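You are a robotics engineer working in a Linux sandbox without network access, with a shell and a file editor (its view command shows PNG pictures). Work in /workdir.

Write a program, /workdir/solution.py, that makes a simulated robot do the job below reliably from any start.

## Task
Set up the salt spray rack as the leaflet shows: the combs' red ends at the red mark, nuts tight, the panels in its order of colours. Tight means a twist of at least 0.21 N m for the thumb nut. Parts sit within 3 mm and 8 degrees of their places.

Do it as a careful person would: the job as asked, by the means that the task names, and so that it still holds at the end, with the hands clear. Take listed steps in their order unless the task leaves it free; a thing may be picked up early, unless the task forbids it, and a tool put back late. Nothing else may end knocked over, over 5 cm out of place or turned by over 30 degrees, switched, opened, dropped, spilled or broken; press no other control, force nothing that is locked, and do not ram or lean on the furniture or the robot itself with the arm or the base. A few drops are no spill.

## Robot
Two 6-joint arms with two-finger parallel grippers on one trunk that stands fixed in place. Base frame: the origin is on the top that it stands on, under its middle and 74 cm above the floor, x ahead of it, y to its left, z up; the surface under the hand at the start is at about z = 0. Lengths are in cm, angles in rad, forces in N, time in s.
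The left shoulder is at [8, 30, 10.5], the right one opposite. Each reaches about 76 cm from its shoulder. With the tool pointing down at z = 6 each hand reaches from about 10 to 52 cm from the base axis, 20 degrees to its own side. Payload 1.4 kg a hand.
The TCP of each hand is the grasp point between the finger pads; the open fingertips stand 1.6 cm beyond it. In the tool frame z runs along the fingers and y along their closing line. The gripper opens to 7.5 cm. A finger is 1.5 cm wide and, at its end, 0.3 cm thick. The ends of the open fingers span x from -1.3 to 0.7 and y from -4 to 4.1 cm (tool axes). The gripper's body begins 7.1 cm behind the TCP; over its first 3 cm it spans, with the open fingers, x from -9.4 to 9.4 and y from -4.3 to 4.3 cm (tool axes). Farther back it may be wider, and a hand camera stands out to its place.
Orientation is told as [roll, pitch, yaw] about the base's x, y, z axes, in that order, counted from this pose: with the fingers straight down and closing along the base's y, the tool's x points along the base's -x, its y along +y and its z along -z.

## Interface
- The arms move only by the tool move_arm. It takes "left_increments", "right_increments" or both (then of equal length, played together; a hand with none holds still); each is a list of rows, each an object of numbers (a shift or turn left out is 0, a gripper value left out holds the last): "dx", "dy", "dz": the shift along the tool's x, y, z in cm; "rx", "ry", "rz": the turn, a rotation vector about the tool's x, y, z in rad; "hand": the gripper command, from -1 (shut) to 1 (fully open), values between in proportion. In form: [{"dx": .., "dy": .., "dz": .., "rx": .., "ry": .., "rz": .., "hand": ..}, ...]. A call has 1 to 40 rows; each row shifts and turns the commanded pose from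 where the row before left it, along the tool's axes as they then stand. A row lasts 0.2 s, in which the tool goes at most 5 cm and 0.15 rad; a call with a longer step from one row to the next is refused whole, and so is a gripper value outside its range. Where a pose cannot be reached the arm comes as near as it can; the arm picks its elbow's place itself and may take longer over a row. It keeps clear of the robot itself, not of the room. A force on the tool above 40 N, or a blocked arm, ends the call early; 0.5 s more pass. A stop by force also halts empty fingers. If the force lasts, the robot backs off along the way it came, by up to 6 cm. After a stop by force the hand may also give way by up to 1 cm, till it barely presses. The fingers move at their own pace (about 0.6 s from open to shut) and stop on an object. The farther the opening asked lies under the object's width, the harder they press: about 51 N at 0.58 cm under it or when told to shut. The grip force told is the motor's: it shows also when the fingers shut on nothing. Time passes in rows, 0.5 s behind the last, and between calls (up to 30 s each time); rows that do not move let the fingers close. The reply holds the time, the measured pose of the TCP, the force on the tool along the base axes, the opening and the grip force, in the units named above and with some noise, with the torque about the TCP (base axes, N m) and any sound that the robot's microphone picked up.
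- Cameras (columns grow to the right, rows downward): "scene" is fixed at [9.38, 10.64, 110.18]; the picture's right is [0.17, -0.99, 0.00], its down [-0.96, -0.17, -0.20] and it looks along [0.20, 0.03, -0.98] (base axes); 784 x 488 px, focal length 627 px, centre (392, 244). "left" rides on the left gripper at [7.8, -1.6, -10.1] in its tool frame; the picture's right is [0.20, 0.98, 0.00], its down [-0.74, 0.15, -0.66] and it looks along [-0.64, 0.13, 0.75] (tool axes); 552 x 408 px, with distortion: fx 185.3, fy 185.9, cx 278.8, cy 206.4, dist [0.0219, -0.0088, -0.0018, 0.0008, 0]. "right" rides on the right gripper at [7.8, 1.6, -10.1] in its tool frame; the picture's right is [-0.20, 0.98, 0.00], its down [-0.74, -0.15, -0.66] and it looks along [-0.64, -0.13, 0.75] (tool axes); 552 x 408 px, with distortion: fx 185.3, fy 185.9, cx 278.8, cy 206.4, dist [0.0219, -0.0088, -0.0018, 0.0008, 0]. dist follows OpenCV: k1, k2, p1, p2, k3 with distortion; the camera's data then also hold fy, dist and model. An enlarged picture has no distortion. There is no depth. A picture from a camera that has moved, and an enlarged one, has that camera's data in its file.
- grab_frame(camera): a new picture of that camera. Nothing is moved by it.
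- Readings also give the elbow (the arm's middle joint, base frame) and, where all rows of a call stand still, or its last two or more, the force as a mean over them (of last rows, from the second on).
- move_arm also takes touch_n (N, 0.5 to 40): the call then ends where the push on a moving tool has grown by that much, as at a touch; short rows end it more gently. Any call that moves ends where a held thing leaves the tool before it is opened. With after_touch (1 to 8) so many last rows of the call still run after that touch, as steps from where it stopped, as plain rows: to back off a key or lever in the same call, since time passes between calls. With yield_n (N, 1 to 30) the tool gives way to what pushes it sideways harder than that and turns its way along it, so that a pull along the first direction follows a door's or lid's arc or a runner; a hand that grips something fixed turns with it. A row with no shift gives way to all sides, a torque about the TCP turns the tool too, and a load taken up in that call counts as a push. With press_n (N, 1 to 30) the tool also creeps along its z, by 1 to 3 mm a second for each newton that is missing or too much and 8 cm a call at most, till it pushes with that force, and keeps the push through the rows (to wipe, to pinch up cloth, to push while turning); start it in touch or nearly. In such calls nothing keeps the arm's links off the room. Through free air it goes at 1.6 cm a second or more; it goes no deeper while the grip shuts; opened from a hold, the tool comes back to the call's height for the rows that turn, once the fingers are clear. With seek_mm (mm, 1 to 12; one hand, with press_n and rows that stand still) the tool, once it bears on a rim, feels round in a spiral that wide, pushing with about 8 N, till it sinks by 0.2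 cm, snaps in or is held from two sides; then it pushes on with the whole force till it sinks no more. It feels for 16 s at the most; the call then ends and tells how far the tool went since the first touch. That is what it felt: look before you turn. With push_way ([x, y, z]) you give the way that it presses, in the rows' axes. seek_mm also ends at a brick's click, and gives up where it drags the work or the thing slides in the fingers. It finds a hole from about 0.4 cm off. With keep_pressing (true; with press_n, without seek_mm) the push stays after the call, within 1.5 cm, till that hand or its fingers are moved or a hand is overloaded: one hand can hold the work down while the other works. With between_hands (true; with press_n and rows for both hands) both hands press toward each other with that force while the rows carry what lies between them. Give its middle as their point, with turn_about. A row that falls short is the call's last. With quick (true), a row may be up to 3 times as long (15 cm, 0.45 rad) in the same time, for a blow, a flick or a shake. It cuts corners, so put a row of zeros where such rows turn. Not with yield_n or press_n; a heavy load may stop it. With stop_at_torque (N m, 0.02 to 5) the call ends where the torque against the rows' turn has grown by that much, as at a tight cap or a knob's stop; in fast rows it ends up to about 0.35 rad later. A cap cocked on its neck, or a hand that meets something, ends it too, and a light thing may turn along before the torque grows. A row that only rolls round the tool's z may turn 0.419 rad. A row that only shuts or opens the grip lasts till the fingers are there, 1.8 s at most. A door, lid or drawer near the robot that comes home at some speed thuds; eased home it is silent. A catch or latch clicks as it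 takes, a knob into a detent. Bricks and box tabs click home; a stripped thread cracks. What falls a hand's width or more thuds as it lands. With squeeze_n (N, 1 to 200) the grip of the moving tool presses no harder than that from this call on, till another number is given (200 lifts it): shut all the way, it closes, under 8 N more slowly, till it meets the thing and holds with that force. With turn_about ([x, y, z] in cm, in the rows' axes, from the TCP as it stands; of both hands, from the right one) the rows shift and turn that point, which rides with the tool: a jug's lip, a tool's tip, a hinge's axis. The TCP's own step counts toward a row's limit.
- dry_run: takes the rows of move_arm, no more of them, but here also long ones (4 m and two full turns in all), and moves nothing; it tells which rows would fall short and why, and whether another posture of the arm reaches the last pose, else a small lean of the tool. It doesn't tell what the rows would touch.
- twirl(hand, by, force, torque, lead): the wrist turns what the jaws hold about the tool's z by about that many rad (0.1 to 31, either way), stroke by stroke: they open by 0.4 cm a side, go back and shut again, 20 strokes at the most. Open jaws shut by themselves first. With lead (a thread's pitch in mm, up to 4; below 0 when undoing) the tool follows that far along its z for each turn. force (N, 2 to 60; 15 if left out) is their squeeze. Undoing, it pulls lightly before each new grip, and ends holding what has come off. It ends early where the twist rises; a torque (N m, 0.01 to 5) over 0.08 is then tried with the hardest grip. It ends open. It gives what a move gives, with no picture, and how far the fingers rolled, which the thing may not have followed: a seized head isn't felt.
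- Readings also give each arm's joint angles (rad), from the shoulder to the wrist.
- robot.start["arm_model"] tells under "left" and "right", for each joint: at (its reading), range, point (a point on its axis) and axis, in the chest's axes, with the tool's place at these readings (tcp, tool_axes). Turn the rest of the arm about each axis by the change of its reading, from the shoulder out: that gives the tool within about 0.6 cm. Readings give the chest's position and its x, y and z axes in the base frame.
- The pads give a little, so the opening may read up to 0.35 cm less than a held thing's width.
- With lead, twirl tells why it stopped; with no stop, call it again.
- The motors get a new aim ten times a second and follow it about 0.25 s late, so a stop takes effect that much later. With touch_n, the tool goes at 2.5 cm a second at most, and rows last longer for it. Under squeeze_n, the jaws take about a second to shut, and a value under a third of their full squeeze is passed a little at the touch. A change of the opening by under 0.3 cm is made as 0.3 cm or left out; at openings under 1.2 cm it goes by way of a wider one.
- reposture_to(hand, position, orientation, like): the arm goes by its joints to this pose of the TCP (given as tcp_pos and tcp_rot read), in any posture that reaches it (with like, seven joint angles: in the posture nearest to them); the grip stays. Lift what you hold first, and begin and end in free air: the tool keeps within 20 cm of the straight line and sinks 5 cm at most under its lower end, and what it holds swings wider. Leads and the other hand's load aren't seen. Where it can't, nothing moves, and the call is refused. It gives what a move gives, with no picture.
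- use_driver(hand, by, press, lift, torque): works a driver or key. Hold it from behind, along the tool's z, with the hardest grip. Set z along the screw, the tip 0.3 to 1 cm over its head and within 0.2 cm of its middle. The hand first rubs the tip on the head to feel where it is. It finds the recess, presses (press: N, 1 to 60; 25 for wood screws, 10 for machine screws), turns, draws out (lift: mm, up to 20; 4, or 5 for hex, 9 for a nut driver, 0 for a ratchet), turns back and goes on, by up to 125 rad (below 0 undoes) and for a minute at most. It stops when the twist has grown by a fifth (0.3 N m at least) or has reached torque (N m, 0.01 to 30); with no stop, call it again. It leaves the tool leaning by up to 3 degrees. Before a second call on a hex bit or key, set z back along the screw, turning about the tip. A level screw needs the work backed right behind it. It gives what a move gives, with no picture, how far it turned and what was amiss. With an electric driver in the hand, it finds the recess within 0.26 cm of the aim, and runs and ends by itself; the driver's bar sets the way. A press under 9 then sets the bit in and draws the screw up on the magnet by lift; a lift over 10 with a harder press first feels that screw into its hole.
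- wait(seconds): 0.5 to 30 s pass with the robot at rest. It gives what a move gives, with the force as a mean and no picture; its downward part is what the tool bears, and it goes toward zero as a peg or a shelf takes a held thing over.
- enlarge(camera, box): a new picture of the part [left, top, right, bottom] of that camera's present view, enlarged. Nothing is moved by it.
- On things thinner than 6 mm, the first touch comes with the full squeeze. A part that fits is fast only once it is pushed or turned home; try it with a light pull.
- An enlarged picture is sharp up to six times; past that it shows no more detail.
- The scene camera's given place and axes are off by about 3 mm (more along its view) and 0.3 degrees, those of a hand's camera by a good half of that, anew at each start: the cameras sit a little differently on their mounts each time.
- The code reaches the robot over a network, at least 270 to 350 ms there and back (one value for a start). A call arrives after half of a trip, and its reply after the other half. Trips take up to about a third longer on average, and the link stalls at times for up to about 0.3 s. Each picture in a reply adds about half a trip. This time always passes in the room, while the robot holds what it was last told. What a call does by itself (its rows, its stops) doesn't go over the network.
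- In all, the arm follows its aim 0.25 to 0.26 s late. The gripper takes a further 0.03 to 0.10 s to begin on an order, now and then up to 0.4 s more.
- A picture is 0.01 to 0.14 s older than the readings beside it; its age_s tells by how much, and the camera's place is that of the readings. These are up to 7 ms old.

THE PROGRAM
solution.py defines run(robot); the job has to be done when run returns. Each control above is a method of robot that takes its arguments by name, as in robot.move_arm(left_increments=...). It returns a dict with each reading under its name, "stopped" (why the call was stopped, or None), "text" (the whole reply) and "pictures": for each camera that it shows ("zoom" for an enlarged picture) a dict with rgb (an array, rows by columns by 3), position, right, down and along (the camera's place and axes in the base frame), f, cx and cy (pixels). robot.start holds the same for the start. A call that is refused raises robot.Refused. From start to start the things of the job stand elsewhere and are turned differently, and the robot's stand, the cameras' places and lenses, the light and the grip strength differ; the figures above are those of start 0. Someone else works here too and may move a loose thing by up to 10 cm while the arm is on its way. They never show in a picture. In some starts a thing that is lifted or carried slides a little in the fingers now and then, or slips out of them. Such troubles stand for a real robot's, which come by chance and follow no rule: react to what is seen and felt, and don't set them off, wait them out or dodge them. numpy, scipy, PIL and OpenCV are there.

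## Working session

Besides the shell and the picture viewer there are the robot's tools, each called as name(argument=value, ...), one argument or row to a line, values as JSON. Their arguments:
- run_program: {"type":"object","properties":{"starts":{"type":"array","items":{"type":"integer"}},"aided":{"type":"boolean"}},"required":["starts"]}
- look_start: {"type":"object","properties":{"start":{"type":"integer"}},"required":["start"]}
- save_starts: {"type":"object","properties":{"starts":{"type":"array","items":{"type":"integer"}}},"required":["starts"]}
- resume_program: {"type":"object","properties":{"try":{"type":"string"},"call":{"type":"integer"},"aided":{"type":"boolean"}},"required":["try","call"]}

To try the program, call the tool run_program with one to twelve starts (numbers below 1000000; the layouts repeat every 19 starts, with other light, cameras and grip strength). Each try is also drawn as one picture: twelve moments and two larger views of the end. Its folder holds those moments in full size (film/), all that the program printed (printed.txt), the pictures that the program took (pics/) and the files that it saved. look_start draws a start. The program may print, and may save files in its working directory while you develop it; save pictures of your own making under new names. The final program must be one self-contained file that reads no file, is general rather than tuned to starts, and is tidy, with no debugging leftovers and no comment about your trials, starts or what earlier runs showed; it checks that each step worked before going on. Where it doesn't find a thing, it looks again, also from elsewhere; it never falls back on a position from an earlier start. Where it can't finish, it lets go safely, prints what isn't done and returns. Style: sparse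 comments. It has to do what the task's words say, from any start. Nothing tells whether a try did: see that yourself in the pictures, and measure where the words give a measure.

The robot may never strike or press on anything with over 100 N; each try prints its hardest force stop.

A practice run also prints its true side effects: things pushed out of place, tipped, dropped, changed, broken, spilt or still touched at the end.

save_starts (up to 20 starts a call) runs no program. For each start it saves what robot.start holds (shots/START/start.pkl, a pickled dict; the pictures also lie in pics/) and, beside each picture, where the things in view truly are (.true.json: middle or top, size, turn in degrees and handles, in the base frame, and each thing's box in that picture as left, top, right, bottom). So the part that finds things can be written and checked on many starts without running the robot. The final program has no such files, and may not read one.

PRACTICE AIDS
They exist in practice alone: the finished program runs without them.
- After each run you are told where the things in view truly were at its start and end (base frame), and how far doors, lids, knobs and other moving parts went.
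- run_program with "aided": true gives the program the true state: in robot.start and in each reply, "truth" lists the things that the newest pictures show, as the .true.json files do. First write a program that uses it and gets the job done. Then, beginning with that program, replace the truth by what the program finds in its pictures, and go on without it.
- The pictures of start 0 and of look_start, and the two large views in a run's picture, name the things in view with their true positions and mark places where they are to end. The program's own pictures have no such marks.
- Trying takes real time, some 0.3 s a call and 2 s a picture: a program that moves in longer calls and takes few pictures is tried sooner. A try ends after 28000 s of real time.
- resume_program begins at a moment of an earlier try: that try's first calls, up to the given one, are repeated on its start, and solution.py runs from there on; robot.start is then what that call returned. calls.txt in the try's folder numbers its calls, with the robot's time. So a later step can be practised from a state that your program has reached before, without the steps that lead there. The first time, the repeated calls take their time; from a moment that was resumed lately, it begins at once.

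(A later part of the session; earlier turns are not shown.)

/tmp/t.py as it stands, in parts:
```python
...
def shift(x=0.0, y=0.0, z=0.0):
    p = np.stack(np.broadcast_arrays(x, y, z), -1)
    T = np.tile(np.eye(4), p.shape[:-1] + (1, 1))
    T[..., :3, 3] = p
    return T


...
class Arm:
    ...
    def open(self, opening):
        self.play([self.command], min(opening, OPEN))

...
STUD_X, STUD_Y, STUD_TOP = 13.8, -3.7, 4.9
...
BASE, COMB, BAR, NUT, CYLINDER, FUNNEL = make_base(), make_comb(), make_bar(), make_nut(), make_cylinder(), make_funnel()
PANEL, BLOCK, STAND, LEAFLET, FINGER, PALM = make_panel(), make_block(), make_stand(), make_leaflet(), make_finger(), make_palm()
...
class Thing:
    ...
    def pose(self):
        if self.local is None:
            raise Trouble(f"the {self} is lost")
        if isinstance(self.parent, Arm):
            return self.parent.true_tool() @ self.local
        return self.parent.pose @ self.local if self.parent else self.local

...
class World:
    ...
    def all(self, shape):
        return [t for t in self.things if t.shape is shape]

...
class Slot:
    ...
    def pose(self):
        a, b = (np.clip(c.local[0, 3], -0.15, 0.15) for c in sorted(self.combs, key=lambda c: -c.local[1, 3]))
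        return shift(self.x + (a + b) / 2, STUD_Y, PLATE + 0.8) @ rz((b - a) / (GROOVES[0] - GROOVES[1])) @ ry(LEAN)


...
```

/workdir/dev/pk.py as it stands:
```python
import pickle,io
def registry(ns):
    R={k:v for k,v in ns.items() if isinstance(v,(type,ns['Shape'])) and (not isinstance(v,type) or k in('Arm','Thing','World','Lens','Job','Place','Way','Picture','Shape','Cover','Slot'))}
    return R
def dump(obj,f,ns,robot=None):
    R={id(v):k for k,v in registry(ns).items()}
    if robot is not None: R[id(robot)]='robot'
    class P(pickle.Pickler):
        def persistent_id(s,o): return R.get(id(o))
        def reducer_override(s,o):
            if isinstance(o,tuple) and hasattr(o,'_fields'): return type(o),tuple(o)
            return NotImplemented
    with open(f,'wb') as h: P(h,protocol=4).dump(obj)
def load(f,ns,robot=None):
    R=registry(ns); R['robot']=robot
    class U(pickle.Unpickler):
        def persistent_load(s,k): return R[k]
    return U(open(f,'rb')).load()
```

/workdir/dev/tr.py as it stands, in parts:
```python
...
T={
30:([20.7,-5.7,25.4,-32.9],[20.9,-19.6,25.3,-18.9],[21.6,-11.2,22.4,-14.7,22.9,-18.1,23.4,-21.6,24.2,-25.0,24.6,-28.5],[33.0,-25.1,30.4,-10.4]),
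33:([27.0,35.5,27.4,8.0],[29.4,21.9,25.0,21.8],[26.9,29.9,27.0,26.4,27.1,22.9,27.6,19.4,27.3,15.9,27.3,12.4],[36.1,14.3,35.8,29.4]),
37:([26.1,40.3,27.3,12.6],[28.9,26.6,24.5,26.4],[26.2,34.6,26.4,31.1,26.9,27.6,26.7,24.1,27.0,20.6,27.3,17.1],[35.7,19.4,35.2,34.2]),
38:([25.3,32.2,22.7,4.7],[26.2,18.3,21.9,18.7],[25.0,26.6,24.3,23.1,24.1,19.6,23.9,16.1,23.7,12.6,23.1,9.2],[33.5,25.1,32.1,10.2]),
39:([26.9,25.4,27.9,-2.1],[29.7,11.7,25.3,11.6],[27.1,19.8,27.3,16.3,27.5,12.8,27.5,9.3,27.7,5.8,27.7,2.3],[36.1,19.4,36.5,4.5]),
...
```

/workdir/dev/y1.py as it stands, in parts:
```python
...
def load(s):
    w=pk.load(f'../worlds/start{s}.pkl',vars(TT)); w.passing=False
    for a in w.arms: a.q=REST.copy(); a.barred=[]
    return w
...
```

```bash
cd /workdir; cat src/p3_vision.py
```

```text
# ---------------------------------------------------------------- pictures

TABLE_TINT = np.array([-0.26, -0.01])


class Lens:
    def __init__(self, data):
        self.size = np.array(np.shape(data["rgb"])[1::-1])
        self.focal = np.array([data["f"], data.get("fy", data["f"])])
        self.centre = np.array([data["cx"], data["cy"]])
        self.distortion = data.get("dist")
        left, _, right = np.linalg.svd(np.c_[data["right"], data["down"], data["along"]])
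        self.given = shift(*data["position"])
        self.given[:3, :3] = left @ right

    def pixels(self, X):
        p = X[..., :2] / np.maximum(X[..., 2:], 0.5)
        if self.distortion is not None:
            k1, k2, p1, p2, _ = self.distortion
            x, y = p[..., 0], p[..., 1]
            r2 = np.minimum(x * x + y * y, 5)
            g = 1 + k1 * r2 + k2 * r2 * r2
            p = np.stack([x * g + 2 * p1 * x * y + p2 * (r2 + 2 * x * x),
                          y * g + p1 * (r2 + 2 * y * y) + 2 * p2 * x * y], -1)
        return p * self.focal + self.centre

    def shows(self, U, border=3):
        return ((U > border) & (U < self.size - border)).all(-1)

    def may_show(self, X):
        U = self.pixels(X[X[:, 2] > 1])
        return len(U) > 0 and (U.max(0) > 0).all() and (U.min(0) < self.size).all()


class Picture(Lens):
    def __init__(self, data, eye):
        super().__init__(data)
        self.eye, self.rgb = eye, np.asarray(data["rgb"])
        L = np.log(cv2.GaussianBlur(self.rgb.astype(np.float32), (0, 0), 0.6) + 20)
        self.shades = np.dstack([L.mean(2), 1.3 * (L[..., 0] - L[..., 1]), L[..., 2] - L[..., 1]])
        self.sort_colours()

    def sort_colours(self):
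        """Maps of how well each pixel fits each colour, with the table as white balance."""
        L = np.log(cv2.GaussianBlur(self.rgb.astype(np.float32), (0, 0), 0.8) + 10)
        u, v, light = L[..., 0] - L[..., 1], L[..., 2] - L[..., 1], L[..., 1]
        table = (u < -0.14) & (u > -0.45) & (v - u > 0.13) & (np.abs(v) < 0.15) & (light > 4.2)
        if table.mean() > 0.06:
            self.eye.cast = np.array([np.median(u[table]), np.median(v[table])]) - TABLE_TINT
        level = np.median(light[table]) if table.mean() > 0.02 else np.percentile(light, 60) + 0.25
        u, v, light = u - self.eye.cast[0], v - self.eye.cast[1], light - level
        self.tints = np.dstack([u, v, light])
        table = ramp(u, -0.09, -0.19) * ramp(np.abs(v), 0.25, 0.12) * ramp(light, -1.3, -0.8)
        red = ramp(u, 0.15, 0.4) * ramp(v + 0.4 * u, -0.1, 0.08)
        blue = ramp(v, 0.16, 0.33) * ramp(u, 0.1, -0.1)
        yellow = ramp(v, -0.25, -0.5) * ramp(u, -0.27, -0.12) * ramp(u + 0.3 * v, 0.14, 0.02)
        orange = ramp(v + 0.4 * u, 0, -0.2) * ramp(u + 0.3 * v, 0.1, 0.25)
        green = ramp(u, -0.15, -0.3) * ramp(v, -0.15, -0.28)
        white = ramp(np.hypot(u + 0.03, v + 0.03), 0.24, 0.15) * ramp(light, -0.3, -0.05)
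        paint = np.maximum.reduce([red, blue, yellow, green])
        self.maps = np.stack([0 * u, 1 - table, white, ramp(light, -0.55, -0.95), red, blue, yellow, orange, paint])
        self.maps = self.maps.astype(np.float32)

    def sample(self, maps, colour, U):
        I = np.clip(U, 0, self.size - 1).astype(int)
        return maps[colour, I[..., 1], I[..., 0]]

    def tint(self, X, cover):
        """The colour at some points and a 1, both weighted by the pixels that show them."""
        X = X[(X[:, 2] > 2) & self.shows(self.pixels(X))]
        I = self.pixels(X[~cover.hides(X)]).astype(int)
        pixels = len(np.unique(I // 2, axis=0))
        return np.r_[np.median(self.tints[I[:, 1], I[:, 0]], 0), 1] * pixels if pixels > 4 else np.zeros(4)

    def steps(self, U, N, reach, coarse=1, colour=PLAIN):
        """Strength of a change of colour along each normal, at every half (coarse) pixel."""
        shades = cv2.GaussianBlur(self.shades, (0, 0), 0.5 * coarse) if coarse > 1 else self.shades
        s = np.arange(-reach - 1, reach + 1.01, 0.5) * coarse
        along, total = np.c_[N[:, 1], -N[:, 0]], 0
        for k in (-1.2, 0, 1.2):
            Q = (U[:, None] + s[:, None] * N[:, None] + k * along[:, None] - 0.5).astype(np.float32)
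            total = total + cv2.remap(shades, Q[..., 0], Q[..., 1], cv2.INTER_LINEAR, borderMode=cv2.BORDER_REPLICATE) / 3
        change = total[:, 3:-1] - total[:, 1:-3]
        inward = np.reshape(np.select([colour == LIGHTER, colour == DARKER], [1, -1], 0), (-1, 1))
        return norm(change, axis=2) * np.where(inward * change[..., 0] < 0, 0.05, 1)


def pierced(X, eye, solids, margin):
    """Which of the points cannot be seen from the eye."""
    hit = np.zeros(len(X), bool)
    for S in solids:
        a, b = X @ S[:, :3].T + S[:, 3] - margin, (eye - X) @ S[:, :3].T
        t = -a / np.where(np.abs(b) < 1e-9, 1e-9, b)
        enter, leave = np.where(b < -1e-9, t, 0).max(1), np.where(b >= -1e-9, t, 1).min(1)
        hit |= np.maximum(enter, 0) < np.minimum(leave, 1)
    return hit


def near_rays(X, centres, radii):
    t = np.clip(X @ centres.T / (X * X).sum(1)[:, None], 0, 1)
    return norm(t[..., None] * X[:, None] - centres, axis=2) < radii


class Cover:
    """What may hide a point from a camera: shapes and balls, in the camera's frame."""

    def __init__(self, shapes, balls):
        self.shapes, self.balls = shapes, balls
        bounds = [np.vstack(shape.corners) for shape, _, _ in shapes]
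        self.centres = np.array([apply(M, (V.max(0) + V.min(0))[None] / 2)[0] for V, (_, M, _) in zip(bounds, shapes)])
        self.radii = np.array([norm(np.ptp(V, axis=0)) / 2 + 1 for V in bounds])

    def hides(self, X):
        hit = near_rays(X, self.balls[:, :3], self.balls[:, 3]).any(1)
        if self.shapes:
            for close, (shape, M, margin) in zip(near_rays(X, self.centres, self.radii).T, self.shapes):
                close = close & ~hit
                if close.any():
                    back = inv(M)
                    hit[close] = pierced(apply(back, X[close]), back[:3, 3], shape.solids, margin)
        return hit


class Contour:
    """Points on the visible edges of a shape with the pose M in a picture's camera frame."""

    def __init__(self, picture, shape, M, cover):
        eye, E = inv(M)[:3, 3], shape.edges
        front1, front2 = (((eye - E[:, :3]) * E[:, k:k + 3]).sum(1) > 0 for k in (6, 9))
        keep = np.where(E[:, 12] > 0, front1 | front2, front1 != front2)
        E, colour = E[keep], np.where(front1 & front2, PLAIN, E[:, 13])[keep].astype(int)
        a, d = E[:, :3], E[:, 3:6] - E[:, :3]
        sight = a + d / 2 - eye
        count = norm(np.cross(d, sight), axis=1) / np.maximum((sight ** 2).sum(1), 25) * picture.focal[0]
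        count /= np.clip(count.sum() / 150, 1.2, 3)
        ends = np.r_[0, np.cumsum(np.minimum(count, 400))]
        u = np.arange(0.5, ends[-1])
        i = np.searchsorted(ends, u) - 1
        X = a[i] + d[i] * ((u - ends[i]) / (ends[i + 1] - ends[i]))[:, None]
        Y = apply(M, X)
        ok = (Y[:, 2] > 2) & picture.shows(picture.pixels(Y), 4)
        ok[ok] = ~pierced(X[ok], eye, shape.solids, -0.03)
        self.whole = ok.sum()
        ok[ok] = ~cover.hides(Y[ok])
        ok[np.flatnonzero(ok)[RNG.permutation(ok.sum())[900:]]] = False
        self.X, self.Y, i = X[ok], Y[ok], i[ok]
        self.U, self.colour, self.edge = picture.pixels(self.Y), colour[i], np.flatnonzero(keep)[i]
        T = unit(picture.pixels(apply(M, self.X + 0.01 * unit(d[i]))) - self.U)
        N = np.c_[-T[:, 1], T[:, 0]]
        inward = picture.pixels(apply(M, self.X + 0.01 * E[i, 14:17])) - self.U
        self.N = N * np.where((inward * N).sum(1) < 0, -1, 1)[:, None]


def pixel_jacobian(picture, M, X):
    U = picture.pixels(apply(M, X))
    return np.stack([(picture.pixels(apply(M @ twist(1e-4 * e), X)) - U) * 1e4 for e in np.eye(6)], 2)


def align(picture, U, N, colour, J, C):
    """The twist, within the spread C, that best puts outlines around their colours."""
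    used = np.flatnonzero(colour > 0)
    if len(used) < 8:
        return np.zeros(6)
    used = RNG.permutation(used)[:250]
    U, N, colour, root = U[used], N[used], colour[used], np.linalg.cholesky(C)
    J = (J[used] @ root).astype(np.float32)
    weight = 1 / np.sqrt(np.bincount(colour)[colour])
    weight /= weight.sum()
    width = np.median(np.sqrt((J ** 2).sum((1, 2)) / 2))
    Z = np.vstack([np.zeros(6), RNG.normal(size=(1200, 6)) * 1.2])
    maps, scale = picture.maps.copy(), 1.0
    while True:
        blur = max(1.2, 0.4 * width * scale)
        for c in np.unique(colour):
            maps[c] = cv2.blur(cv2.blur(picture.maps[c], (int(1.2 * blur) * 2 + 1,) * 2), (int(blur) * 2 + 1,) * 2)
        Q = U + (Z.astype(np.float32) @ J.reshape(-1, 6).T).reshape(len(Z), -1, 2)
        contrast = picture.sample(maps, colour, Q + blur * N) - picture.sample(maps, colour, Q - blur * N)
        best = Z[np.argsort(0.002 * (Z * Z).sum(1) - contrast @ weight)[:16]]
        if width * scale < 1.0:
            return root @ best[0]
        scale *= 0.65
        Z = np.vstack([best, np.repeat(best, 24, 0) + RNG.normal(size=(384, 6)) * scale * 0.65])


def nearest_steps(strength, expected, window):
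    s = (np.arange(strength.shape[1]) - strength.shape[1] // 2) * 0.5
    peak = np.zeros(strength.shape, bool)
    peak[:, 1:-1] = (strength[:, 1:-1] >= strength[:, :-2]) & (strength[:, 1:-1] > strength[:, 2:])
    score = peak * strength / (strength + 0.05) * np.exp(-0.5 * ((s - expected[:, None]) / window) ** 2)
    j, rows = np.clip(score.argmax(1), 1, len(s) - 2), np.arange(len(strength))
    a, b, c = strength[rows, j - 1], strength[rows, j], strength[rows, j + 1]
    offset = s[j] + 0.25 * np.clip((a - c) / np.minimum(a - 2 * b + c, -1e-6), -1, 1)
    return offset, np.where(score[rows, j] > 0.02, (b / (b + 0.04)) ** 2, 0)


class Fit:
    """A shape's pose in a picture, sought within the spread C around M; quality is the share of edges met."""

    def __init__(self, picture, shape, M, C, cover, coarse=0):
        self.M, self.quality, self.contrast, self.points = M, 0.0, 0.0, 0
        total, prior = np.zeros(7), block_diag(inv(C), 0)
        blur = np.diag([0] * 6 + [1 / 0.3 ** 2])  # blur moves all edges in or out alike
        for window, scale in [(0, 1)] + [(2.5, coarse)] * (coarse > 0) + [(2.5, 1), (1.5, 1), (1.0, 1)]:
            c = Contour(picture, shape, self.M, cover)
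            if len(c.X) < 15:
                return
            J = pixel_jacobian(picture, self.M, c.X)
            if shape.round:
                J[..., 5] = 0
            if window == 0:
                d = align(picture, c.U, c.N, c.colour, J, C)
            else:
                J = np.c_[(J * c.N[..., None]).sum(1) / scale, np.ones(len(J))]
                strength = picture.steps(c.U, c.N, 7, scale, c.colour)
                noise = 0.35 ** 2 + (0.015 * picture.focal[0] / scale / np.median(c.Y[:, 2])) ** 2
                d = np.r_[self.best_start(strength, J[:, :6], C, total[:6]), 0] if window == 2.5 else np.zeros(7)
                for _ in range(4):
                    offset, weight = nearest_steps(strength, J @ d, window)
                    weight = weight / (1 + ((offset - J @ d) / (0.5 * window)) ** 2)
                    W = J.T * weight * min(1, 40 / max(weight.sum(), 1)) / noise
                    d = np.linalg.solve(W @ J + prior + blur, W @ offset - prior @ total)
            total[:6] += d[:6]
            self.M = self.M @ twist(d[:6])
        self.contour, self.points = c, len(c.X)
        miss = offset - J @ d
        self.met = (np.abs(miss) < 1) & (weight > 0.1)
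        self.quality = self.met.mean()
        coloured = c.colour > 0
        if coloured.sum() > 5:
            inside, outside = (picture.sample(picture.maps, c.colour, c.U + k * c.N) for k in (2, -2))
            self.contrast = (inside - outside)[coloured].mean()
        noise = inv(W @ J + 0.01 * prior + blur)
        self.noise = noise[:6, :6]
        self.shifted = untwist(inv(M) @ self.M) + (noise @ (W @ miss - 0.01 * prior @ total - blur @ d))[:6]

    @staticmethod
    def best_start(strength, J, C, total):
        """Tries many small twists, so that the fit does not settle on a neighbouring line."""
        root = np.linalg.cholesky(inv(inv(C) + J.T @ J / (len(J) * 1.5)))
        used = RNG.permutation(len(J))[:300]
        gain = np.sqrt(strength[used] / (strength[used] + 0.1))
        D, rows = np.vstack([np.zeros(6), RNG.normal(size=(900, 6)) @ root.T]), np.arange(len(used))
        for scale in (0.6, 0.35, 0.2, 0.1):
            smooth = gaussian_filter1d(gain, 3 * scale, axis=1)
            j = np.clip(np.rint(D @ J[used].T * 2).astype(int) + gain.shape[1] // 2, 0, gain.shape[1] - 1)
            cost = 0.003 * (((D + total) @ inv(C)) * (D + total)).sum(1) - smooth[rows, j].mean(1)
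            best = D[np.argsort(cost)[:12]]
            D = np.vstack([best, np.repeat(best, 25, 0) + RNG.normal(size=(300, 6)) @ root.T * scale])
        return best[0]


def candidates(picture, camera, shape, rest, cover, allowed):
    """Likely poses of a shape that rests on the table, best first."""
    anchor = apply(rest, shape.anchor[None])[0]
    rows, cols = np.nonzero(picture.maps[shape.colour, ::2, ::2] > 0.5)
    rays = np.c_[(np.c_[cols, rows] * 2 + 0.5 - picture.centre) / picture.focal, np.ones(len(rows))]
    fall = rays @ camera[2, :3]
    rays = (rays * ((anchor[2] - camera[2, 3]) / np.minimum(fall, -1e-6))[:, None])[fall < -0.1]
    seeds = apply(camera, rays)
    keep = allowed(seeds)
    cell = 0.5 if shape.colour in (RED, ORANGE, YELLOW, BLUE) else 1.0
    _, first = np.unique(np.rint(seeds[keep, :2] / cell), axis=0, return_index=True)
    seeds, rays = seeds[keep][first], rays[keep][first]
    seeds = RNG.permutation(seeds[~cover.hides(rays)])[:700] if len(seeds) else seeds
    if not len(seeds):
        return []
    upright = shape.round and abs(rest[2, 2]) > 0.99
    yaws = np.zeros(1) if upright else np.arange(0, 2 * np.pi, shape.pitch)
    turned = rz(yaws) @ shift(-anchor[0], -anchor[1]) @ rest
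    spots = apply(turned, shape.spots[:, :3]) @ camera[:3, :3]
    origins = apply(inv(camera), seeds * [1, 1, 0])
    colour, weight = shape.spots[:, 3].astype(int), shape.spots[:, 4]
    score = np.zeros((len(seeds), len(yaws)))
    for i, origin in enumerate(origins):
        U = picture.pixels(spots + origin)
        score[i] = np.where(picture.shows(U, 0), picture.sample(picture.maps, colour, U), 0.3) @ weight
    found = []
    while len(found) < 5 and score.max() > 0.4:
        i, j = np.unravel_index(score.argmax(), score.shape)
        found.append((score[i, j], shift(*seeds[i, :2]) @ turned[j]))
        score[np.ix_(norm(seeds - seeds[i], axis=1) < 2.5, np.cos(yaws - yaws[j]) > 0.9)] = 0
    return found
```

```bash
cd /workdir; ls; ls shots | head -30; ls shots/0 shots/0/pics; python -c "
import json,glob
f=sorted(glob.glob('shots/0/pics/*scene*.true.json'))[0]
d=json.load(open(f))
for t in (d if isinstance(d,list) else d.get('things',d)): print(t)
" | cut -c1-400
```

```text
dev
pics
runs
shots
solution.py
src
start0
view
worlds
0
1
10
11
12
13
14
15
16
17
18
2
3
4
5
6
7
8
9
shots/0:
pics
start.pkl

shots/0/pics:
000_left.json
000_left.png
000_left.true.json
000_right.json
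000_right.png
000_right.true.json
000_scene.json
000_scene.png
000_scene.true.json
{'name': 'rack base', 'centre': [27.7, 18.2, 2.5], 'size': [32.4, 17.0, 4.9], 'yaw': -94.0, 'tilt': 0, 'foot_top_z': [0.0, 4.9], 'box': [292, 197, 473, 331]}
{'name': 'slotted comb', 'centre': [46.6, 37.8, 1.6], 'size': [30.0, 1.2, 3.2], 'yaw': -103.0, 'tilt': 0, 'foot_top_z': [0.0, 3.2], 'box': [212, 113, 363, 179]}
{'name': 'clamp bar', 'centre': [34.9, -20.7, 0.5], 'size': [2.0, 7.2, 1.0], 'yaw': 171.0, 'tilt': 0, 'foot_top_z': [0.0, 1.0], 'box': [575, 247, 619, 271]}
{'name': 'slotted comb', 'centre': [43.9, -2.0, 1.6], 'size': [30.0, 1.2, 3.2], 'yaw': -90.0, 'tilt': 0, 'foot_top_z': [0.0, 3.2], 'box': [416, 176, 582, 212]}
{'name': 'clamp bar', 'centre': [6.5, -9.2, 0.5], 'size': [2.0, 7.2, 1.0], 'yaw': 108.0, 'tilt': 0, 'foot_top_z': [0.0, 1.0], 'box': [501, 389, 521, 434]}
{'name': 'silver test panel', 'centre': [21.2, 47.1, 5.6], 'size': [0.2, 7.0, 10.0], 'yaw': -61.0, 'tilt': 2, 'foot_top_z': [0.6, 10.6], 'box': [182, 241, 211, 290]}
{'name': 'red test panel', 'centre': [15.3, 57.6, 5.6], 'size': [0.2, 7.0, 10.0], 'yaw': -61.0, 'tilt': 2, 'foot_top_z': [0.6, 10.6], 'box': [111, 266, 145, 314]}
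{'name': 'gold test panel', 'centre': [25.1, 40.2, 5.6], 'size': [0.2, 7.0, 10.0], 'yaw': -61.0, 'tilt': 2, 'foot_top_z': [0.6, 10.6]}
{'name': 'blue test panel', 'centre': [17.3, 54.1, 5.6], 'size': [0.2, 7.0, 10.0], 'yaw': -61.0, 'tilt': 2, 'foot_top_z': [0.6, 10.6], 'box': [135, 258, 167, 306]}
{'name': 'black test panel', 'centre': [23.0, 43.9, 5.6], 'size': [0.2, 7.0, 10.0], 'yaw': -61.0, 'tilt': 2, 'foot_top_z': [0.6, 10.6], 'box': [202, 234, 215, 275]}
{'name': 'green test panel', 'centre': [19.2, 50.6, 5.6], 'size': [0.2, 7.0, 10.0], 'yaw': -61.0, 'tilt': 2, 'foot_top_z': [0.6, 10.6], 'box': [159, 249, 190, 298]}
{'name': 'fog cylinder', 'centre': [16.8, -8.6, 5.0], 'size': [4.4, 4.4, 10.0], 'yaw': 79.0, 'tilt': 0, 'foot_top_z': [0.0, 10.0], 'box': [503, 337, 536, 363]}
{'name': 'fog funnel', 'centre': [37.3, -7.1, 4.7], 'size': [5.8, 5.8, 7.8], 'yaw': 45.0, 'tilt': 0, 'foot_top_z': [0.8, 8.6], 'box': [513, 206, 549, 242]}
{'name': 'fog cylinder', 'centre': [25.6, -15.8, 5.0], 'size': [4.4, 4.4, 10.0], 'yaw': 75.0, 'tilt': 0, 'foot_top_z': [0.0, 10.0], 'box': [550, 291, 588, 319]}
{'name': 'fog funnel', 'centre': [31.6, -30.7, 3.9], 'size': [5.8, 5.8, 7.8], 'yaw': -169.0, 'tilt': 0, 'foot_top_z': [0.0, 7.8], 'box': [648, 264, 687, 299]}
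{'name': 'thumb nut', 'centre': [23.7, -4.1, 0.8], 'size': [2.8, 2.8, 1.6], 'yaw': -50.0, 'tilt': 0, 'foot_top_z': [0.0, 1.6], 'box': [487, 297, 504, 314]}
```

```bash
cd /workdir; cat src/p0_geom.py src/p1_arm.py
```

```text
"""Sets up the salt spray rack as its leaflet shows. Lengths are in cm, angles in rad."""
import itertools
import re
from collections import namedtuple

import cv2
import numpy as np
from numpy.linalg import inv, norm
from scipy.linalg import block_diag
from scipy.ndimage import gaussian_filter1d
from scipy.sparse.csgraph import dijkstra
from scipy.spatial import ConvexHull
from scipy.spatial.transform import Rotation

DEG = np.pi / 180
UP = np.array([0.0, 0.0, 1.0])
RNG = np.random.default_rng(0)


class Trouble(Exception):
    """A step did not work and has to be tried anew."""


class Stopped(Trouble):
    """The robot ended a move early."""


class Barred(Trouble):
    """The robot would keep from a move, to stay clear of itself."""


# ---------------------------------------------------------------- geometry

def turn(axis, angle):
    c, s = np.cos(angle), np.sin(angle)
    i, j = (axis + 1) % 3, (axis + 2) % 3
    T = np.tile(np.eye(4), np.shape(angle) + (1, 1))
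    T[..., i, i], T[..., i, j], T[..., j, i], T[..., j, j] = c, -s, s, c
    return T


def rx(angle):
    return turn(0, angle)


def ry(angle):
    return turn(1, angle)


def rz(angle):
    return turn(2, angle)


def shift(x=0.0, y=0.0, z=0.0):
    p = np.stack(np.broadcast_arrays(x, y, z), -1)
    T = np.tile(np.eye(4), p.shape[:-1] + (1, 1))
    T[..., :3, 3] = p
    return T


def apply(T, X):
    return X @ np.swapaxes(T[..., :3, :3], -1, -2) + T[..., None, :3, 3]


def twist(d):
    T = shift(*d[:3])
    T[:3, :3] = Rotation.from_rotvec(d[3:]).as_matrix()
    return T


def untwist(T):
    return np.r_[T[:3, 3], Rotation.from_matrix(T[:3, :3]).as_rotvec()]


def adjoint(T):
    R, A = T[:3, :3], np.zeros((6, 6))
    A[:3, :3] = A[3:, 3:] = R
    A[:3, 3:] = np.cross(T[:3, 3], R.T).T
    return A


def blend(A, B, t):
    return A @ twist(t * untwist(inv(A) @ B))


def spread(shifts, turns):
    return np.diag(np.r_[np.ones(3) * shifts, np.ones(3) * turns * DEG] ** 2)


def unit(v):
    return v / np.maximum(norm(v, axis=-1, keepdims=True), 1e-9)


def ramp(x, low, high):
    return np.clip((x - low) / (high - low), 0, 1)


# ---------------------------------------------------------------- arms

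DOWN = ry(np.pi)
LINKS = [(2, 0, 0), (0, 0, 26.4), (24.5, 0, 6), (0, 0, -7.4), (0, 0, 0)]
AXES = [2, 1, 1, 1, 0, 2]
FLANGE = shift(-4.4, 0, -16.63) @ DOWN
LOW = np.array([-2.4, -1.45, -1.4, -3.0, -1.4, -1.98])
HIGH = np.array([2.4, 1.98, 1.41, -0.09, 1.4, 1.98])
FRICTION = np.array([0.55, 1.1, 0.9, 0.95, 0.75, 0.8]) * DEG
LEVERS = np.array([32.0, 35, 30, 22, 15, 9])
OPEN = 7.5
REST = np.array([0, -0.5, 0.15, -0.14, 0, 0])


class Arm:
    def __init__(self, robot, name):
        self.robot, self.name = robot, name
        self.side = 1 if name == "left" else -1
        self.root = np.array([6.0, 30.0 * self.side, 10.5])
        self.held = self.family = None
        self.travel, self.errors = np.zeros(6), np.zeros(24)
        self.q = None
        self.read(robot.start)
        self.command, self.synced, self.barred = self.q.copy(), False, []
        self.lag_fit = np.zeros((6, 4))
        self.lag_fit[:, 1] = FRICTION
        self.lag_cov = np.tile(np.diag([0.15, 0.3, 0.5, 0.4]) ** 2 * DEG ** 2, (6, 1, 1))
        self.boost = np.zeros((2, 6))

    def frames(self, q):
        F = [shift(*self.root) @ rz(q[..., 0])]
        for j, link in enumerate(LINKS, 1):
            F.append(F[-1] @ shift(*link) @ turn(AXES[j], q[..., j]))
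        return np.stack(F + [F[-1] @ FLANGE], -3)

    def tool(self, q):
        return self.frames(q)[..., 6, :, :]

    def jacobian(self, q):
        """Twist of the tool, in its own axes, for each joint."""
        F = inv(self.tool(q)) @ self.frames(q)[:6]
        axes = F[np.arange(6), :3, AXES]
        return np.vstack([np.cross(F[:, :3, 3], axes).T, axes.T])

    def solve(self, T):
        W = T @ inv(FLANGE)
        w = W[..., :3, 3] - self.root
        swing = np.arctan2(w[..., 1], w[..., 0])
        M = rz(-swing) @ W
        pitch = np.arctan2(M[..., 0, 2], M[..., 2, 2])
        pitch = np.where(pitch > 2.2, pitch - 2 * np.pi, pitch)
        lean, roll = -np.arcsin(np.clip(M[..., 1, 2], -1, 1)), np.arctan2(M[..., 1, 0], M[..., 1, 1])
        r, z = np.hypot(w[..., 0], w[..., 1]) - 2 + 7.4 * np.sin(pitch), w[..., 2] + 7.4 * np.cos(pitch)
        upper, fore = 26.4, np.hypot(24.5, 6)
        bend = np.arccos(np.clip((r * r + z * z - upper ** 2 - fore ** 2) / (2 * upper * fore), -1, 1))
        shoulder = np.arctan2(r, z) - np.arctan2(fore * np.sin(bend), upper + fore * np.cos(bend))
        elbow = bend - np.arctan2(24.5, 6)
        q = np.stack([swing, shoulder, elbow, pitch - shoulder - elbow, lean, roll], -1)
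        return q, np.minimum(bend - 0.45, (np.hypot(w[..., 0], w[..., 1]) - 6) / 20)

    @staticmethod
    def loads(q):
        """Rough gravity moment on each joint, 1 being a large one."""
        level, pitch = q[..., 1] + q[..., 2], q[..., 1:4].sum(-1)
        wrist = -0.8 * np.sin(pitch)
        elbow = 0.82 * np.cos(level) + 0.2 * np.sin(level) + 0.5 * wrist
        side = -0.35 * np.sin(q[..., 4]) * np.cos(pitch)
        return np.stack([0 * side, 0.88 * np.sin(q[..., 1]) + 0.6 * elbow, elbow, wrist, side, 0 * side], -1)

    def true_angles(self, q):
        offset, sag, play, _ = self.errors.reshape(4, 6)
        return q + offset + play + sag * self.loads(q)

    def mounting(self):
        return shift(*self.root) @ twist(self.errors[18:]) @ shift(*-self.root)

    def true_frames(self, q):
        return self.mounting() @ self.frames(self.true_angles(q))

    def true_tool(self, q=None):
        return self.true_frames(self.q if q is None else q)[..., 6, :, :]

    def reach(self, T):
        """Readings at which the tool truly has these poses, and how far inside the limits they lie."""
        true, room = self.solve(inv(self.mounting()) @ T)
        q = 2 * true - self.true_angles(true)
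        q += true - self.true_angles(q)
        return q, np.where(self.bars(q), -1, np.minimum(room, np.minimum(q - LOW, HIGH - q).min(-1)))

    def bars(self, Q):
        """Which postures are close to one that the robot has kept from."""
        close = np.zeros(Q.shape[:-1], bool)
        for q in self.barred:
            close |= norm((Q - q) * LEVERS, axis=-1) < min(3.0, 0.7 * norm((self.q - q) * LEVERS))
        return close

    def read(self, reply):
        n, s = self.name, self.side
        a = self.angles = list(reply[n + "_joint angles"])
        q = np.array([-s * a[0], a[1], a[3] - np.pi / 2, a[4] - np.pi / 2, s * (a[5] - np.pi / 2), s * a[6]])
        roll, pitch, yaw = reply[n + "_tcp_rot"]
        T = shift(*reply[n + "_tcp_pos"]) @ rz(yaw) @ ry(pitch) @ rx(roll) @ DOWN
        self.note(q, T)
        self.width = reply[n + "_width"]
        self.force, self.torque = np.array(reply[n + "_force"]), np.array(reply[n + "_ft_torque"])

    def note(self, q, T):
        weight = np.array([80.0] * 3 + [1100.0] * 3)
        J = self.jacobian(q) * weight[:, None]
        q = q + np.linalg.solve(J.T @ J + 1e6 * np.eye(6), J.T @ (untwist(inv(self.tool(q)) @ T) * weight))
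        if self.q is not None:
            self.travel += np.abs(q - self.q)
        self.q = q

    def lag_terms(self, q, way):
        load = self.loads(q)
        return np.stack([np.ones(6), way * np.ones(6), load, np.abs(load) * way], 1)

    def lag(self, q, way):
        """How far the command must lead each joint to move it that way (0: to leave it at rest)."""
        return (self.lag_terms(q, way) * self.lag_fit).sum(1)

    def learn_lag(self, way, moved):
        terms = self.lag_terms(self.q, way)
        for j in np.flatnonzero(moved):
            P = self.lag_cov[j] + np.diag([0.03, 0.03, 0, 0]) ** 2 * DEG ** 2
            gain = P @ terms[j] / (terms[j] @ P @ terms[j] + (0.18 * DEG) ** 2)
            miss = self.command[j] - self.q[j] - terms[j] @ self.lag_fit[j]
            self.lag_fit[j] += gain * np.clip(miss, -DEG, DEG)
            self.lag_cov[j] = P - np.outer(gain, terms[j] @ P)

    def play(self, commands, opening=None, **options):
        """Sends joint commands as rows; raises Stopped if the robot ends them early."""
        steps, last = [], self.command
        for goal in np.clip(commands, LOW - 0.04, HIGH + 0.04):
            for n in itertools.count(1):
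                Q = np.linspace(last, goal, n + 1)
                T = self.tool(Q)
                D = np.array([untwist(d) for d in inv(T[:-1]) @ T[1:]])
                if norm(D[:, :3], axis=1).max() < 4.5 and norm(D[:, 3:], axis=1).max() < 0.145:
                    break
            steps += zip(Q[1:], D)
            last = goal
        for i in range(0, len(steps), 40):
            Q, D = zip(*steps[i:i + 40])
            rows = [dict(zip(("dx", "dy", "dz", "rx", "ry", "rz"), map(float, d))) for d in D]
            if np.abs(Q - self.command).max() > 3 * DEG:
                self.rehearse(rows, Q)
            if opening is not None:
                rows[0]["hand"] = float(np.clip(2 * opening / OPEN - 1, -1, 1))
            reply = self.robot.move_arm(**{self.name + "_increments": rows}, **options)
            self.read(reply)
            self.command = Q[-1]
            if reply["stopped"]:
                self.command, self.synced = self.q.copy(), False
                raise Stopped(f"the {self.name} arm was stopped: {reply['stopped']}")

    def rehearse(self, rows, Q):
        text = self.robot.dry_run(**{self.name + "_increments": rows})["text"]
        if short := re.search(r"fall short: row (\d+)", text):
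            self.synced = False
            if "would meet" in text:
                self.barred = self.barred[-7:] + [Q[min(int(short[1]), len(Q) - 1)]]
            raise Barred(f"the {self.name} arm would fall short")

    def open(self, opening):
        self.play([self.command], min(opening, OPEN))

    def shut(self, squeeze):
        self.play([self.command], 0, squeeze_n=squeeze)

    def resync(self):
        """Where the commanded pose is in doubt, makes it known again by naming the present one."""
        if self.synced:
            return
        q = np.clip(self.q + self.lag(self.q, 0), LOW - 0.04, HIGH + 0.04)
        T = self.tool(q)
        turns = Rotation.from_matrix((T @ DOWN)[:3, :3]).as_euler("xyz")
        try:
            self.read(self.robot.reposture_to(hand=self.name, position=T[:3, 3].tolist(), orientation=turns.tolist(),
                                              like=self.angles))
            self.command, self.synced = q, True
        except self.robot.Refused:
            pass

    def follow(self, path, learn=True, **options):
        """Runs along joint waypoints, leading each joint by its friction and easing into the end."""
        path = list(np.vstack([self.q, path]))
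        while np.abs(path[-1] - path[-2]).max() > 0.7 * DEG:
            path.insert(-1, 0.35 * path[-2] + 0.65 * path[-1])
        way, run, commands = np.zeros(6), np.zeros(6), []
        for before, after in zip(path, path[1:]):
            step = after - before
            run = np.where(step * run < 0, step, run + step)
            new = np.clip(run / (0.25 * DEG), -1, 1)
            if np.abs(new - way).max() > 0.8:
                commands.append(before + self.lag(before, new))
            way = new
            commands.append(after + self.lag(after, way))
        self.play(commands, **options)
        if learn and np.abs(self.q - path[-1]).max() > 2.5 * DEG:
            self.synced = False
        elif learn:
            self.learn_lag(way, np.abs(run) > 1.2 * DEG)

    def relax(self, opening=None):
        self.play([self.q + self.lag(self.q, 0)], opening)

    def lowering(self, q, points, depth):
        """A turn of the shoulder alone that lowers some points of the tool; one joint cannot stray sideways."""
        levers = apply(inv(self.frames(q)[0]) @ self.tool(q), points)[:, 0] - LINKS[0][0]
        return np.eye(6)[1] * depth / max(levers.min(), 0.6 * levers.mean())

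    def wiggle(self, angle):
        self.play(self.command + np.outer([1, 1, -1, -1, -1, 0], np.eye(6)[5] * angle))

    def nudge(self, change):
        """Moves joints by fractions of a degree with short pulses."""
        q, way = self.q, np.sign(change) * (np.abs(change) > 0.03 * DEG)
        slot = ((way > 0).astype(int), np.arange(6))
        pulse = q + self.lag(q, way) + way * (self.boost[slot] + 1.4 * np.abs(change))
        self.play([pulse, pulse, q + change + self.lag(q, 0)])
        short = np.abs(way) * (change - (self.q - q)) * way
        self.boost[slot] = np.clip(self.boost[slot] + 0.9 * np.clip(short, -0.4 * DEG, 0.3 * DEG), -0.6 * DEG, 0.9 * DEG)

    def settle(self, goal, frame, tolerance, tries=8):
        """Brings a frame that rides on the tool within tolerance of where the goal angles put it."""
        target = self.tool(goal) @ frame
        for attempt in range(tries + 1):
            self.resync()
            error = untwist(inv(self.tool(self.q) @ frame) @ target) / tolerance
            if np.abs(error).max() < 1 or attempt == tries:
                return np.abs(error).max()
            J = adjoint(inv(frame)) @ self.jacobian(self.q) / tolerance[:, None]
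            for joints in ([3, 4, 5], [0, 3, 4, 5], [0, 1, 3, 4, 5], [0, 2, 3, 4, 5], [0, 1, 2, 3, 4, 5]):
                change = np.zeros(6)
                A = J[:, joints]
                change[joints] = np.linalg.solve(A.T @ A + np.eye(len(joints)) * (0.3 / DEG) ** 2, A.T @ error)
                if np.abs(error - J @ change).max() < 0.65:
                    break
            if np.abs(self.q + change - goal).max() > 4 * DEG:
                change = np.clip(goal, LOW, HIGH) - self.q
            if np.abs(change).max() > 1.0 * DEG:
                self.follow([self.q + change])
            else:
                self.nudge(change)
```

```bash
cd /workdir/dev; export OMP_NUM_THREADS=1 OPENBLAS_NUM_THREADS=1; cat > y12.py <<'E'
from lk import *
import tr
R=[]
for s in tr.T:
    b,c,p,cy=[np.reshape(v,(-1,2)) for v in tr.T[s]]
    ex=(b[1]-b[0])/np.linalg.norm(b[1]-b[0]); ey=np.array([-ex[1],ex[0]]); o=b.mean(0)
    run=f'044_start{s}'
    f=max(glob.glob(f'../runs/{run}/st/job*.pkl'),key=lambda f:int(f.split('job')[-1][:-4])); j=pk.load(f,vars(TT)); w=j.world
    E=[np.array([(inv(w.base.pose)@t.pose@shift(z=z))[:3,3] for t in w.all(sh)]) for sh,z in ((BAR,0),(COMB,1.6),(PANEL,5),(CYLINDER,5))]
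    tru=[((v-o)@ey).mean() for v in (b,c,p,cy)]; est=[e[:,1].mean()-STUD_Y for e in E]
    trx=[((v-o)@ex).mean() for v in (b,c,p,cy)]; esx=[e[:,0].mean() for e in E]
    print(s,'true y',np.array(tru),'est y',np.array(est),' true x',np.array(trx),'est x',np.array(esx), np.sort((c-o)@ey)); R.append([tru,est,trx,esx])
print(np.mean(R,0).round(3))
E
python y12.py
```

```text
30 true y [0.   0.06 0.04 8.79] est y [-0.05 -0.02 -0.04  8.8 ]  true x [-0.   -0.04  0.56 -0.05] est x [ 0.   -0.02  0.59 -0.01] [-2.17  2.29]
33 true y [ 0.    0.   -0.01  8.75] est y [-0.06 -0.17 -0.12  8.73]  true x [ 0.   -0.1   0.6   0.03] est x [-0.02 -0.15  0.49 -0.09] [-2.2  2.2]
37 true y [-0.    0.    0.02  8.76] est y [-0.03 -0.05 -0.    8.81]  true x [ 0.   -0.05  0.6   0.03] est x [ 0.01 -0.05  0.59 -0.01] [-2.2  2.2]
38 true y [0.   0.05 0.07 8.84] est y [-0.07 -0.01 -0.04  8.83]  true x [ 0.   -0.05  0.58 -0.03] est x [ 0.02 -0.06  0.58 -0.  ] [-2.11  2.2 ]
39 true y [0.   0.1  0.04 8.91] est y [-0.06  0.   -0.01  8.81]  true x [-0.    0.    0.6   0.02] est x [ 0.03 -0.    0.62  0.02] [-2.1  2.3]
46 true y [ 0.    0.   -0.06  8.78] est y [ 0.   -0.05 -0.09  8.86]  true x [ 0.    0.    0.62 -0.01] est x [-0.04  0.01  0.63  0.06] [-2.18  2.18]
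48 true y [-0.    0.    0.01  8.75] est y [-0.09 -0.07 -0.1   8.73]  true x [-0.    0.05  0.75  0.07] est x [-0.07 -0.02  0.6   0.01] [-2.2  2.2]
50 true y [ 0.   -0.1  -0.07  8.71] est y [ 0.   -0.03 -0.04  8.78]  true x [0.   0.   0.65 0.02] est x [0.04 0.03 0.64 0.  ] [-2.3  2.1]
51 true y [-0.    0.1   0.02  8.96] est y [-0.1  -0.03 -0.11  8.81]  true x [ 0.    0.    0.7  -0.02] est x [ 0.04  0.07  0.71 -0.02] [-2.1  2.3]
[[ 0.    0.02  0.01  8.8 ]
 [-0.05 -0.05 -0.06  8.8 ]
 [ 0.   -0.02  0.63  0.01]
 [ 0.   -0.02  0.61 -0.  ]]
```

```bash
cd /workdir/dev; export OMP_NUM_THREADS=1 OPENBLAS_NUM_THREADS=1; python tr.py
```

```text
30
   silver true -0.08  li@1031 -0.15 -0. le -0.18 li@1327 -0.03 le -0.06
   red    true  0.11  li@1081 -0.12 0.01 le 0.16 li@1124 0.05 le -0.01
   gold   true  0.03  li@955 -0.02 le 0.24 li@992 0. le -0.04
   blue   true -0.08  li@860 -0.21 0.02 le -0.24 li@906 -0.09 0.03 le -0.16
   black  true  0.13  li@804 -0.14 -0. le -0.04
   green  true -0.07  li@759 -0.29 -0.03 le -0.19 li@1379 -0.12 0. le -0.17
33
   silver true -0.18  li@1175 -0.17 -0.02 le -0.15
   red    true -0.13  li@1126 -0.17 -0. le -0.13
   gold   true -0.08  li@1083 -0.24 0.09 0.05 le -0.05
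   blue   true  0.37  li@1037 -0.3 0.12 -0.03 le -0.13 li@1784 0.25 -0.03 le 0.08
   black  true  0.01  li@987 -0.11 0.1 0.06 le 0.07
   green  true -0.04  li@935 -0.21 0.16 0. le -0.08 li@1710 0.31 -0.19 -0.03 le 0.02
37
   silver true -0.15  li@829 0. le -0.12
   red    true -0.10  li@785 -0.03 le -0.1
   gold   true  0.25  li@742 -0.17 0.03 le 0.07
   blue   true -0.10  li@695 -0.04 le -0.11
   black  true  0.05  li@652 0.03 le -0.01
   green  true  0.19  li@611 -0.25 0. le 0.18
38
   silver true  0.21  li@931 0.05 le 0.01
   red    true -0.16  li@888 0.09 -0.05 le -0.18
   gold   true -0.03  li@844 0.17 0.02 le -0.1
   blue   true  0.10  li@805 0.08 0.08 le 0.
   black  true  0.23  li@761 -0.1 0.02 le 0.07
   green  true -0.05  li@711 -0.11 0.11 -0.01 le -0.08
39
   silver true -0.05  li@910 -0.01 le -0.09
   red    true  0.02  li@872 0.04 le -0.08
   gold   true  0.09  li@830 0.02 le 0.04
   blue   true -0.04  li@786 0.12 0. le -0.03
   black  true  0.04  li@741 -0.06 le 0.04
   green  true -0.09  li@698 -0.1 0.04 le -0.03
46
   silver true -0.03  li@890 -0.15 0.01 le 0.14 li@1620 -0.02 le 0.01
   red    true -0.08  li@958 -0.34 0. le -0.04 li@1009 -0.14 -0.07 le 0.08 li@1577 0.2 -0.06 le -0.09
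   gold   true -0.11  li@840 -0.03 le -0.18
   blue   true -0.04  li@1050 -0.15 -0.15 -0.14 -0.09 le 0.18 li@1110 0.03 le -0.17
   black  true -0.10  li@763 -0.03 le -0.21 li@802 -0.04 le -0.19
   green  true -0.03  li@1168 -0.17 -0. le 0.1 li@1216 0.33 0.06 le -0.23 li@1263 -0.16 -0. le -0.16
48
   silver true -0.02  li@742 -0.11 -0.16 -0.16 -0.09 le -0.06
   red    true  0.13  li@902 -0.2 0.18 0.1 le 0.28 li@962 0.15 -0.12 0.03 le -0.19 li@1335 -0.01 le 0.02
   gold   true  0.09  li@691 0.33 0.06 le 0.03
   blue   true -0.06  li@1009 -0.16 -0.11 -0.03 le -0.01 li@1057 0.13 -0. le -0.14
   black  true -0.01  li@598 0.18 0.02 le -0.28 li@646 0.49 -0.07 le -0.21 li@1288 -0.02 le -0.13
   green  true -0.06  li@803 -0.25 -0.17 -0.05 le -0.04 li@858 0.19 -0.01 le -0.11
50
   silver true -0.10  li@927 -0.01 le -0.11
   red    true -0.05  li@1011 -0.23 -0.04 le -0.05 li@1054 -0.04 le -0.14
   gold   true  0.00  li@882 0.02 le -0.02
   blue   true -0.05  li@834 -0.14 -0.01 le -0.09
   black  true  0.01  li@794 -0.16 0.05 le -0.18 li@1280 -0.04 le -0.
   green  true  0.06  li@704 -0.05 le -0.24 li@746 0.06 le 0.07
51
   silver true  0.14  li@684 0.09 -0.12 0.01 le 0.04
   red    true -0.08  li@741 -0.15 -0. le 0.04 li@786 0.08 -0.04 le -0.19
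   gold   true -0.11  li@587 -0.07 -0.05 le -0.59 li@628 -0.12 0.17 -0.12 0.12 le -0.13
   blue   true -0.04  li@933 -0.21 -0.22 -0.16 -0.08 le 0.05 li@997 0.1 -0.02 le -0.13
   black  true -0.07  li@840 -0.21 -0.06 le 0.05 li@889 -0.03 le -0.16
   green  true  0.01  li@1037 -0.16 -0.15 -0. le 0.17 li@1090 0.08 -0.01 le -0.13
```

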